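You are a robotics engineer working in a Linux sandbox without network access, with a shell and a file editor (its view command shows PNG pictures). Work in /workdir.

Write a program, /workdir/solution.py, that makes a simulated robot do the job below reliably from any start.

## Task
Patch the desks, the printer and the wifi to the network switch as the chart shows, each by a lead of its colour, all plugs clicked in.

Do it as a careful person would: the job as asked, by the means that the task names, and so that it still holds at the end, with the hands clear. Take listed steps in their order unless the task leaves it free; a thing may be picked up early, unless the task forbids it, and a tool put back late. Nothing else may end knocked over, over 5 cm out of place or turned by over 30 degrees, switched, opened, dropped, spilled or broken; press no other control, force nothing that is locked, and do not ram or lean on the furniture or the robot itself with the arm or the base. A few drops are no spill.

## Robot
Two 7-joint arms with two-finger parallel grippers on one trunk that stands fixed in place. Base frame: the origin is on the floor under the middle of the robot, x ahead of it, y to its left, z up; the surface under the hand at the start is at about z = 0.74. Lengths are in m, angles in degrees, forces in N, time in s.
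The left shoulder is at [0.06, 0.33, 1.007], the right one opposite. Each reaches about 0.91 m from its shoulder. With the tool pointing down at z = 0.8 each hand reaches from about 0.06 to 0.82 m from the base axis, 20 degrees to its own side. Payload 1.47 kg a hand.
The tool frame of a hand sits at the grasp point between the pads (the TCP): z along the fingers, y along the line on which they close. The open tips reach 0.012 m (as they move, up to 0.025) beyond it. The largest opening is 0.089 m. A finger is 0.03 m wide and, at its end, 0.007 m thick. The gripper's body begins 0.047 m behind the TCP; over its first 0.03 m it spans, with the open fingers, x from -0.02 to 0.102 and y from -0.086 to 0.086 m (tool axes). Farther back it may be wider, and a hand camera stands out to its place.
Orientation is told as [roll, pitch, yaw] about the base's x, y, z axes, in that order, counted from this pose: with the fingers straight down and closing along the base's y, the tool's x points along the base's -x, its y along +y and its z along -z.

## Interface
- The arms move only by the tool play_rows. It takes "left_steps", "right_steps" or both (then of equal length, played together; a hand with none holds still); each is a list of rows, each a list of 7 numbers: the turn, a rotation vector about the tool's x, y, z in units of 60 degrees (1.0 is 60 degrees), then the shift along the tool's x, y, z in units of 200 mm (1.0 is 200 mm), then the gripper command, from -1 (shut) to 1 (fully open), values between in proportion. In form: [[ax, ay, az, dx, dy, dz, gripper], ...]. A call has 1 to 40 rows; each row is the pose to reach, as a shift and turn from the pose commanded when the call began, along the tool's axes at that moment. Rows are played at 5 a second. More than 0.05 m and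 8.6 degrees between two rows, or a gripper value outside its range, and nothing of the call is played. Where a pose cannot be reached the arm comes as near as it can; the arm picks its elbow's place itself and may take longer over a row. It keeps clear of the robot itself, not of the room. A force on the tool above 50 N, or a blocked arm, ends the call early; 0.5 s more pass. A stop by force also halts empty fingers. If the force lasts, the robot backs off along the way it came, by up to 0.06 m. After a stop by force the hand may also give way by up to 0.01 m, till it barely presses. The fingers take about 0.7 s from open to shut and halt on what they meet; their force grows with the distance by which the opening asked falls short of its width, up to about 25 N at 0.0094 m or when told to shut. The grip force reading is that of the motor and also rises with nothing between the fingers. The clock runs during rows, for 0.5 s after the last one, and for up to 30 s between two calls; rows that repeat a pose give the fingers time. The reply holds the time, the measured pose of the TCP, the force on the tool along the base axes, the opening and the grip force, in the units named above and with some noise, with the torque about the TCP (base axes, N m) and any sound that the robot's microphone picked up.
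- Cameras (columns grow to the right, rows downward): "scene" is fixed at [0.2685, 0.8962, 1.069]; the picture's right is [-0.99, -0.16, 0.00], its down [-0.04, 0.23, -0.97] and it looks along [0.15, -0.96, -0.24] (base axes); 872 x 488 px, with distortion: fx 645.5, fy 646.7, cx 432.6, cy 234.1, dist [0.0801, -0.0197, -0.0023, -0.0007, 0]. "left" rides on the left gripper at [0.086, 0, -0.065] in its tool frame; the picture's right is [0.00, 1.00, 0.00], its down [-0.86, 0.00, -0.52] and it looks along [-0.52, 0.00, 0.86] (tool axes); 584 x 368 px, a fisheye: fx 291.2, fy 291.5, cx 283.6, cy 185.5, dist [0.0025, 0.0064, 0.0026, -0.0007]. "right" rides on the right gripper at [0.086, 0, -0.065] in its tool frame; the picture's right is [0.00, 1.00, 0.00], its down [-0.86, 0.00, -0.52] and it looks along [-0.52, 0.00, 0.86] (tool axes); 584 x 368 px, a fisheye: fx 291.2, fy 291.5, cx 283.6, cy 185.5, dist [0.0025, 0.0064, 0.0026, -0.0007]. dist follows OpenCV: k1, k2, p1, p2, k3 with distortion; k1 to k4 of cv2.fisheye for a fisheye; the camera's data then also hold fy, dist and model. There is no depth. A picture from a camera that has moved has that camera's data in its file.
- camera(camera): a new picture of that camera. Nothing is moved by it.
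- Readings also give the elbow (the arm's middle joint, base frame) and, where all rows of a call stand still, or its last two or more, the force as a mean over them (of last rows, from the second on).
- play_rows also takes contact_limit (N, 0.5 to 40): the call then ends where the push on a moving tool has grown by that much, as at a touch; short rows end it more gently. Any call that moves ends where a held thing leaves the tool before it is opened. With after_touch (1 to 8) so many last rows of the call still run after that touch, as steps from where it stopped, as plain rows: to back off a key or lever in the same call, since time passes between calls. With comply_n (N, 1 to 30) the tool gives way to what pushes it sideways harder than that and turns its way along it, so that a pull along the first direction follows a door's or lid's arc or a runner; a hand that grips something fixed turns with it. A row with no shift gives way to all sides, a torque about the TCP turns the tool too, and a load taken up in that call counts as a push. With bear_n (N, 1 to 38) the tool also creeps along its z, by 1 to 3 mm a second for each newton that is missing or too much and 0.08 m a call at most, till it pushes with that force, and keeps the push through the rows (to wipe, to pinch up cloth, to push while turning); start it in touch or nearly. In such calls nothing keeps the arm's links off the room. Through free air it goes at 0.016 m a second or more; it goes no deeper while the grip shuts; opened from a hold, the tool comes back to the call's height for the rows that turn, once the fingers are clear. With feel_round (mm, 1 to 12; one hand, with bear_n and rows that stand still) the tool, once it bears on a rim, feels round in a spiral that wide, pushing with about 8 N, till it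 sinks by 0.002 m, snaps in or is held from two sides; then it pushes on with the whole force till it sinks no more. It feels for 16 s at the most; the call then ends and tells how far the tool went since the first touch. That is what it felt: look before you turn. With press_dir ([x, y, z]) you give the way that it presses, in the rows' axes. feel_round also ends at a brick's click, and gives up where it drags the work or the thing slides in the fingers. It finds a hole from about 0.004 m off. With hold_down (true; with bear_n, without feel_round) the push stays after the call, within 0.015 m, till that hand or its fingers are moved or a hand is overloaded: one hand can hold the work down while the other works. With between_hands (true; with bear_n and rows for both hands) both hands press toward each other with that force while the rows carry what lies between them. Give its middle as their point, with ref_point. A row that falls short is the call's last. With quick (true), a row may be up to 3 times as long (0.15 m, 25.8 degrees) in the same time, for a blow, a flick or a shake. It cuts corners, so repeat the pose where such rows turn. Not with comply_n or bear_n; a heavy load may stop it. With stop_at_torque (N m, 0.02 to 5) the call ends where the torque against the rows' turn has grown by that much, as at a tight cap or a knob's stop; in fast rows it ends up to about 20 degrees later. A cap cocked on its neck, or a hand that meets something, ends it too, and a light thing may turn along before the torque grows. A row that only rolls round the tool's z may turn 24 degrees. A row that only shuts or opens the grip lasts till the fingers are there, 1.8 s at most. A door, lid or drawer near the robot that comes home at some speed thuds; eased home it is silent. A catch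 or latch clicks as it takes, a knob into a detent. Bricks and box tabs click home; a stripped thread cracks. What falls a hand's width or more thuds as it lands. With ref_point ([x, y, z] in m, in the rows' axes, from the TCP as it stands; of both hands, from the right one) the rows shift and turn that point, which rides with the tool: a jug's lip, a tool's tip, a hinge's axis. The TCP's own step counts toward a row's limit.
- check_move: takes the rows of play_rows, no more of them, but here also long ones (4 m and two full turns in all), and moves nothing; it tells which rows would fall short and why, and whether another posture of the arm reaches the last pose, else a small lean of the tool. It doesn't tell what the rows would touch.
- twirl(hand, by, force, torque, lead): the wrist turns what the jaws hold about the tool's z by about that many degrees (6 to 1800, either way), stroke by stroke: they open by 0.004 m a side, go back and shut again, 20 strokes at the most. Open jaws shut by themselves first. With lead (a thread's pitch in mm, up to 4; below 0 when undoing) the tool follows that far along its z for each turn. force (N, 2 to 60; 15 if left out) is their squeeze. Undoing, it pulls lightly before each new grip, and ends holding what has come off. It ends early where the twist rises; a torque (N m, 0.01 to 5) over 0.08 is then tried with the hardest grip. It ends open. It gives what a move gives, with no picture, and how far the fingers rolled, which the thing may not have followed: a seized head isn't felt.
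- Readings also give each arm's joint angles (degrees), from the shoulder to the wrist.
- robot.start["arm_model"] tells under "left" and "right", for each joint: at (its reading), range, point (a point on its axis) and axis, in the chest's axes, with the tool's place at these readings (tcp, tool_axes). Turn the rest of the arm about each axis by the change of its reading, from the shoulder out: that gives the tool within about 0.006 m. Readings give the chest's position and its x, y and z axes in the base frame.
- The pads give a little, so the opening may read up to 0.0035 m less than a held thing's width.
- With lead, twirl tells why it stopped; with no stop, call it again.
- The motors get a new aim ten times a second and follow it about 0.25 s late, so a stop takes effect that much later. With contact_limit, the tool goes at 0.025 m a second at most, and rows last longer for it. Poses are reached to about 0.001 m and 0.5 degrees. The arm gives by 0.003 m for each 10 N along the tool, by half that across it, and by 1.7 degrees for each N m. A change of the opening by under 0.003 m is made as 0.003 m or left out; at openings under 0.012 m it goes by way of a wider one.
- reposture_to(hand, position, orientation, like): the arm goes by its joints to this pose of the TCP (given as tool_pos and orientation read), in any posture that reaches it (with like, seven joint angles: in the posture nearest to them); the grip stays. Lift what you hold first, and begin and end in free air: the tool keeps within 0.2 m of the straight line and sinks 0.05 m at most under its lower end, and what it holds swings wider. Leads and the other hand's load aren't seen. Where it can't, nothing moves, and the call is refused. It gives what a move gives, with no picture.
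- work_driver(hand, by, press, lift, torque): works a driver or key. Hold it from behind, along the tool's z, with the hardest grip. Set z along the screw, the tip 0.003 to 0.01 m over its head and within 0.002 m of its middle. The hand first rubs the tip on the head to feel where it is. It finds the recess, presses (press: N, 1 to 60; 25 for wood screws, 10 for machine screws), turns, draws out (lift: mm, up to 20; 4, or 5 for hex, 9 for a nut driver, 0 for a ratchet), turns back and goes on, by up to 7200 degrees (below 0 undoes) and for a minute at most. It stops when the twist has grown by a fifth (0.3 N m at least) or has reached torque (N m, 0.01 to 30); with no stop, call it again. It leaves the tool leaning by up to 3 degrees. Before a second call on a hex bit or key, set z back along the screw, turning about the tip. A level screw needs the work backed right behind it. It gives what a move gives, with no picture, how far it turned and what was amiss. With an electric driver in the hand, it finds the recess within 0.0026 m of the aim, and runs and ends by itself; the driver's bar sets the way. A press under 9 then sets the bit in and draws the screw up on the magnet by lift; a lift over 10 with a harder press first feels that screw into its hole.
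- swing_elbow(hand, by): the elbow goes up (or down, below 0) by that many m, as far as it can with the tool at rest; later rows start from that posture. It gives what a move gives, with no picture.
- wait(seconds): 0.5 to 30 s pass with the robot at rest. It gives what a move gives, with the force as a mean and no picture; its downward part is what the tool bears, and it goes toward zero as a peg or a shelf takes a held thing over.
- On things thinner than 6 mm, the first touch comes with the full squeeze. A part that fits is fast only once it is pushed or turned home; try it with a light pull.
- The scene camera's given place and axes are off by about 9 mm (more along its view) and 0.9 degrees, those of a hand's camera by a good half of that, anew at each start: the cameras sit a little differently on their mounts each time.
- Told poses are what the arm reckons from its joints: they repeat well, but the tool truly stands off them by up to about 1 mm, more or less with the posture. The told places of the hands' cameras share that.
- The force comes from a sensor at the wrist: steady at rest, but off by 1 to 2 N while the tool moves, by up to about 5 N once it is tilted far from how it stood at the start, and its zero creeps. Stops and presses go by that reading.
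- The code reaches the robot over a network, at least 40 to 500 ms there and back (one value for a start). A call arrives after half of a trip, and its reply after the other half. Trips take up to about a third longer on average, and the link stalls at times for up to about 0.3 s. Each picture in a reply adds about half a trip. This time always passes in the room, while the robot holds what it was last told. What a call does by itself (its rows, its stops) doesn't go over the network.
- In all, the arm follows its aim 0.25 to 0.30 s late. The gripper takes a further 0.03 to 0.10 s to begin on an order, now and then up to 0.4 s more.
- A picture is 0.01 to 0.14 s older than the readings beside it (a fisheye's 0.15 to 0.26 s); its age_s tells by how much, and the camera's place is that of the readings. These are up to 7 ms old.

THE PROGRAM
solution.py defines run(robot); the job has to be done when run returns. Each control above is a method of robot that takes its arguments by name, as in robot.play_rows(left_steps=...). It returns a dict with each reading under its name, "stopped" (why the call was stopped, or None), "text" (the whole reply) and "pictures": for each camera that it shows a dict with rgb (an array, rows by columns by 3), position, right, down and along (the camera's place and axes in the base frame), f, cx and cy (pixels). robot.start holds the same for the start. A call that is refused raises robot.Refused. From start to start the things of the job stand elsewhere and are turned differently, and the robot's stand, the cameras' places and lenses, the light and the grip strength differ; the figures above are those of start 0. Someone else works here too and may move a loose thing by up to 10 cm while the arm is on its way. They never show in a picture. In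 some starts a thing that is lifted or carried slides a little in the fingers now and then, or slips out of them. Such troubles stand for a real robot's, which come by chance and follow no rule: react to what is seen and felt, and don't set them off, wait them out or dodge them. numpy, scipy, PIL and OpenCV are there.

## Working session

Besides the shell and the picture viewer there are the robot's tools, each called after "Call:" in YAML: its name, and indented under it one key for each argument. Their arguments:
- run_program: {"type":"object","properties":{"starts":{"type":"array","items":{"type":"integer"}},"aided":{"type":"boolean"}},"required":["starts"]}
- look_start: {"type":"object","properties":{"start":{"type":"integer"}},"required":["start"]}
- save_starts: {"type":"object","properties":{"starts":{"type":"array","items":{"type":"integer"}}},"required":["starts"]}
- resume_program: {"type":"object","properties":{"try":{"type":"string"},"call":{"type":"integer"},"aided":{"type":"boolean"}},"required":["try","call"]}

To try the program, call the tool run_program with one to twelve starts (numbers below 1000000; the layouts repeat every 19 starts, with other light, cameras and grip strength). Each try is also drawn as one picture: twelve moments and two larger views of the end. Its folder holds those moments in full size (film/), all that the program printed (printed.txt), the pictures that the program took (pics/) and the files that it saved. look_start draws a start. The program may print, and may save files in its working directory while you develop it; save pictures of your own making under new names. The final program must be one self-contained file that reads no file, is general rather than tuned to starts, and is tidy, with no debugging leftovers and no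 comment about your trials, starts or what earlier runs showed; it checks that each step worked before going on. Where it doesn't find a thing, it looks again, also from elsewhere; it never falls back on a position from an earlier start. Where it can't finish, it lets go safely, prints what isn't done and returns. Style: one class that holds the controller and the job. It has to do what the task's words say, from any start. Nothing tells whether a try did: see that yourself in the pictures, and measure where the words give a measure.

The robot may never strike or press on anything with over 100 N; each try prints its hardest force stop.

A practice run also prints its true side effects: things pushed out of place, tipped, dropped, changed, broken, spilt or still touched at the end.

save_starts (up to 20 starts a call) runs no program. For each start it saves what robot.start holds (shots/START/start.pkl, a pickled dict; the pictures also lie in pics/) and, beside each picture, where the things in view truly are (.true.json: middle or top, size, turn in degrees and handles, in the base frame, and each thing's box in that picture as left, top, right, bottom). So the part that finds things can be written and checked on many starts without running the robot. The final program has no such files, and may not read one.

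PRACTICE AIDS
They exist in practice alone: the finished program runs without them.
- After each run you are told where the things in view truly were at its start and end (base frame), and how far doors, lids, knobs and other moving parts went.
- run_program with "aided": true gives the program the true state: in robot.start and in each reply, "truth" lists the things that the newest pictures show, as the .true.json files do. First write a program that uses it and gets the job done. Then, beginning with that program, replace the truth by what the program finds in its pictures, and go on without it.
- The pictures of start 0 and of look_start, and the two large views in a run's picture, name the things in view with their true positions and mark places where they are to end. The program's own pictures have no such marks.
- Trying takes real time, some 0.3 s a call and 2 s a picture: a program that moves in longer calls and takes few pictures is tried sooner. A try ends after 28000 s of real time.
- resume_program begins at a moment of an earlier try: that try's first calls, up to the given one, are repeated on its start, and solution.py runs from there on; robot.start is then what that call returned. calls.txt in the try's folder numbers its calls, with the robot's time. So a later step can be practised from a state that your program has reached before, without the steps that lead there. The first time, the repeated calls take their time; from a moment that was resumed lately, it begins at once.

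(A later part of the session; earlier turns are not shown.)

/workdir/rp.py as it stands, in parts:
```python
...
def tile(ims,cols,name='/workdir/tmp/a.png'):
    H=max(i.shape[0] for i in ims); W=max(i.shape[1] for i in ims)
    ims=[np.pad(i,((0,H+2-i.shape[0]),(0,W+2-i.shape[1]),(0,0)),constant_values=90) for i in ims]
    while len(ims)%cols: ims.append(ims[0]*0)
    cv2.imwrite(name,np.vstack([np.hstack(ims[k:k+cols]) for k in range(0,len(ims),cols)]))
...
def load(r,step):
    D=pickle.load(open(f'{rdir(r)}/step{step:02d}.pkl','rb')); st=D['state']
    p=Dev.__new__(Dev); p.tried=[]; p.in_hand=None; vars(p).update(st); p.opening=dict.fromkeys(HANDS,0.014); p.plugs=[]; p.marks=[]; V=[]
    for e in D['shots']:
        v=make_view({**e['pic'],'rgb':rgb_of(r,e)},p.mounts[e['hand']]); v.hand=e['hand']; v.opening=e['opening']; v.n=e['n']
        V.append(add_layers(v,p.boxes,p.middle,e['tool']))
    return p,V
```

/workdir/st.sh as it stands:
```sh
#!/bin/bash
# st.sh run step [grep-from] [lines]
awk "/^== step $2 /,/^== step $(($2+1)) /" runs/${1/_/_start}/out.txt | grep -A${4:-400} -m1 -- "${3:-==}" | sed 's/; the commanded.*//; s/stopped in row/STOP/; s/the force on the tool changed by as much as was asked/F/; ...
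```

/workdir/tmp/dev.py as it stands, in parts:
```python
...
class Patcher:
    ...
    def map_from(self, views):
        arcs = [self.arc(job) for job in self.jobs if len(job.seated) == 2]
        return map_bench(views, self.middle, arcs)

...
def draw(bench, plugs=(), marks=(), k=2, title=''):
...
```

```bash
cd /workdir; python3 - <<'EOF'
import cv2,numpy as np
R='runs/019_start6/'
fs=['map02','mini02','map03','mini03','map05','mini05','map20','map21','mini21','map22','map23','map24']
ims=[cv2.resize(cv2.imread(R+f+'.png'),None,fx=0.62,fy=0.62,interpolation=cv2.INTER_AREA) for f in fs]
ims=[np.pad(i,((0,2),(0,2),(0,0)),constant_values=90) for i in ims]
cv2.imwrite('tmp/a.png',np.vstack([np.hstack(ims[k:k+3]) for k in range(0,12,3)]))
EOF
./st.sh 019_6 3 "PATCH" 40 | grep -v "^#.* l n" | cut -c1-330
```

```text
PATCH blue {'panel': 2,'switch': 4} {grasps=({hand=right flip=0 pose=[0.4635 -0.0700 0.7670 0.0 0.0 10.5] opening=0.0280 back=0.0085 depth=0.0040 cost=0.0749},{hand=left flip=0 pose=[0.4374 0.0261 0.7689 0.0 0.0 33.4] opening=0.02
> pick B {hand=right flip=0 pose=[0.4635 -0.0700 0.7670 0.0 0.0 10.5] opening=0.0280 back=0.0085 depth=0.0040 cost=0.0749} {colour=0 pose=[0.4718 -0.0685 0.7465 0.0 1.0 10.5] score=0.7511 doubt=9.0741}
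#194 t=359.0 r n=11 p=[0.4637,-0.0698,0.8457] o=[0.0,0.2,10.3] F=[-0.2,0.1,-0.3] w=0.0276
#196 t=360.6 r n=1 p=[0.4635,-0.0699,0.8303] o=[0.0,-0.1,12.0] F=[-0.2,-0.1,-0.3] w=0.0276
> take right [0.4638 -0.0703 0.7665 0.0 0.0 11.9] 
#197 t=364.7 r n=16 cl=3 p=[0.4648,-0.0709,0.7671] o=[0.0,-0.2,12.0] F=[-0.4,0.0,-0.2] w=0.0276
#198 t=366.2 r n=1 p=[0.4647,-0.0709,0.7672] o=[0.0,-0.2,12.0] F=[-0.3,0.0,-0.2] w=0.0144
< take 0.0144
< pick True
#199 t=369.2 r n=3 cl=4 p=[0.4507,-0.0703,0.8196] o=[0.0,0.1,10.5] F=[-0.2,0.1,-0.4] w=0.0144
#200 t=371.4 r n=2 cl=4 p=[0.4508,-0.104,0.8207] o=[0.0,-0.1,5.5] F=[-0.5,0.1,-0.2] w=0.0144
#201 t=374.8 r n=3 cl=4 p=[0.4422,-0.1368,0.8192] o=[20.0,0.0,0.7] F=[-0.1,0.1,0.0] w=0.0144
< find_partner (B,{colour=0 pose=[0.4439 0.0291 0.7458 0.0 0.2 31.4] score=0.8444})
#211 t=391.5 r n=3 cl=4 p=[0.4403,-0.1503,0.8206] o=[40.2,0.2,-1.7] F=[0.1,0.2,0.7] w=0.0144
< find_partner (B,{colour=0 pose=[0.4437 0.0289 0.7463 0.0 -3.0 30.8] score=0.8574})
#222 t=411.6 r n=6 cl=4 p=[0.4501,-0.1044,0.8199] o=[-0.2,-0.2,5.5] F=[-0.5,0.3,-0.1] w=0.0144
> put_down right 
#223 t=415.2 r n=14 cl=3 p=[0.4503,-0.1046,0.7672] o=[-0.1,-0.2,5.4] F=[0.8,0.6,2.1] w=0.0144
#224 t=416.5 r n=1 p=[0.45,-0.1046,0.7661] o=[-0.2,-0.1,5.5] F=[-0.4,0.3,0.0] w=0.0244
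#225 t=418.1 r n=1 cl=4 p=[0.45,-0.105,0.7838] o=[-0.2,-0.1,5.5] F=[-0.5,-0.1,-0.2] w=0.0244
#226 t=419.4 r n=1 p=[0.4502,-0.105,0.7838] o=[-0.2,-0.1,5.5] F=[-0.5,0.0,-0.1] w=0.0545
#227 t=423.1 r n=4 cl=4 p=[0.4502,-0.1043,0.8554] o=[-0.2,-0.2,5.5] F=[-0.6,0.1,-0.1] w=0.0545
< put_down None
> lay_aside () {colour=0 ports={'panel': 2,'switch': 4} seated=set()} 
< lay_aside None
< advance True
== step 4 call 227 t=423.1 real=634 cpu=40 seated=2
```

View /workdir/tmp/a.png

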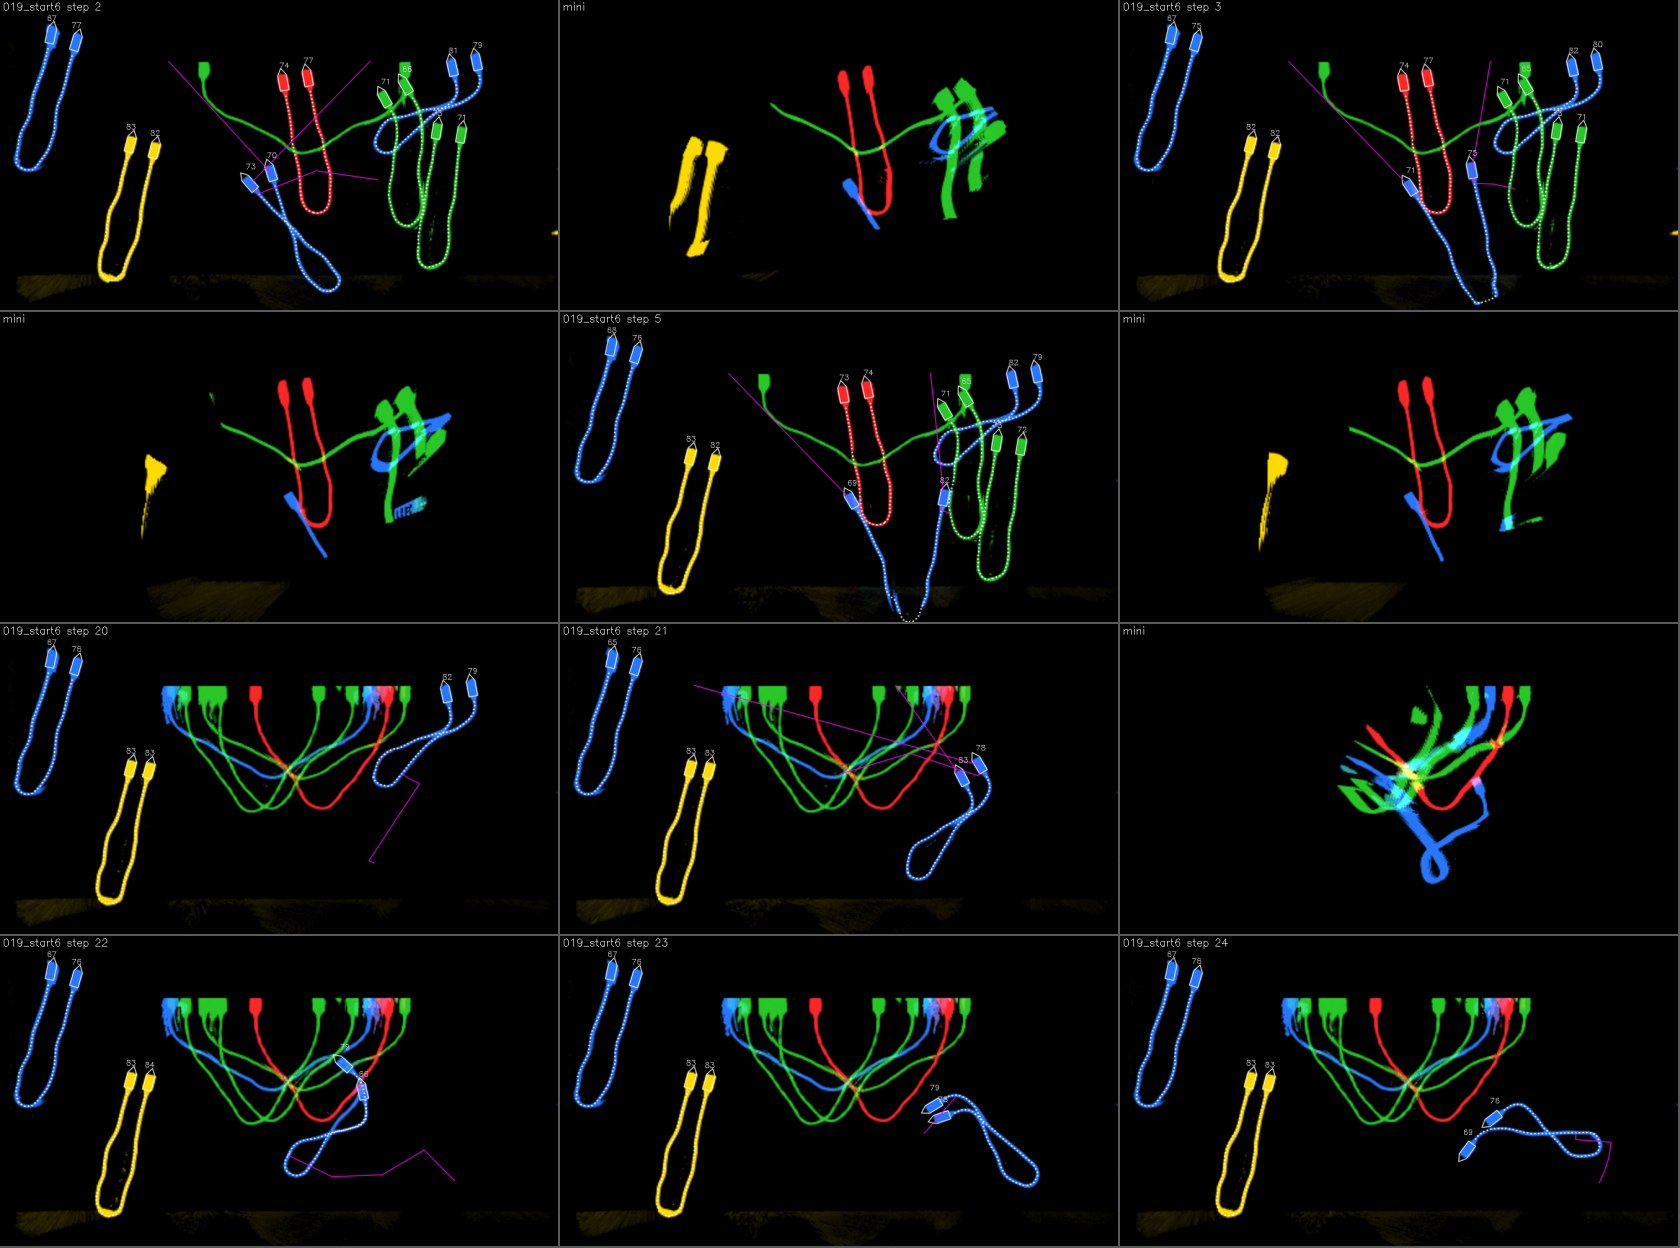

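```bash
cd /workdir; grep -c "pop" runs/01[1-9]*/out.txt | grep -v ":0"; grep -h -o "heard: [a-z ,]*" runs/01[1-9]*/out.txt | sort | uniq -c; grep -c "left the tool" runs/01[1-9]*/out.txt | grep -v ":0"; cat > t23.py <<'EOF'
exec(open('/workdir/rp.py').read())
ims=[]
for a in sys.argv[1:]:
    r,k=a.split(':'); p,V=load(r,int(k)); B=p.map_from(V[:10])
    for lv in (slice(0,2),slice(2,5),slice(5,15)):
        B.plans=B.grid[:,:,lv].max(2); ims.append(cv2.resize(draw(B,title=f'{a} {lv}'),None,fx=0.62,fy=0.62,interpolation=cv2.INTER_AREA))
tile(ims,3)
EOF
python3 t23.py 019_7:5 019_7:14 019_2:15
```

```text
runs/011_start8/out.txt:1
runs/012_start8/out.txt:1
runs/018_start1/out.txt:30
runs/018_start2/out.txt:30
runs/018_start4/out.txt:30
runs/018_start6/out.txt:30
runs/018_start7/out.txt:30
runs/018_start9/out.txt:30
    181 heard: pop
      1 heard: pop hardest press of base, trunk or arm so far
    337 heard: snap
      7 heard: snap hardest press of base, trunk or arm so far
      2 heard: snap stopped in row 
      4 heard: thud
      1 heard: thud hardest press of base, trunk or arm so far
      1 heard: thud stopped in row 
runs/011_start0/out.txt:1
runs/015_start14/out.txt:2
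```

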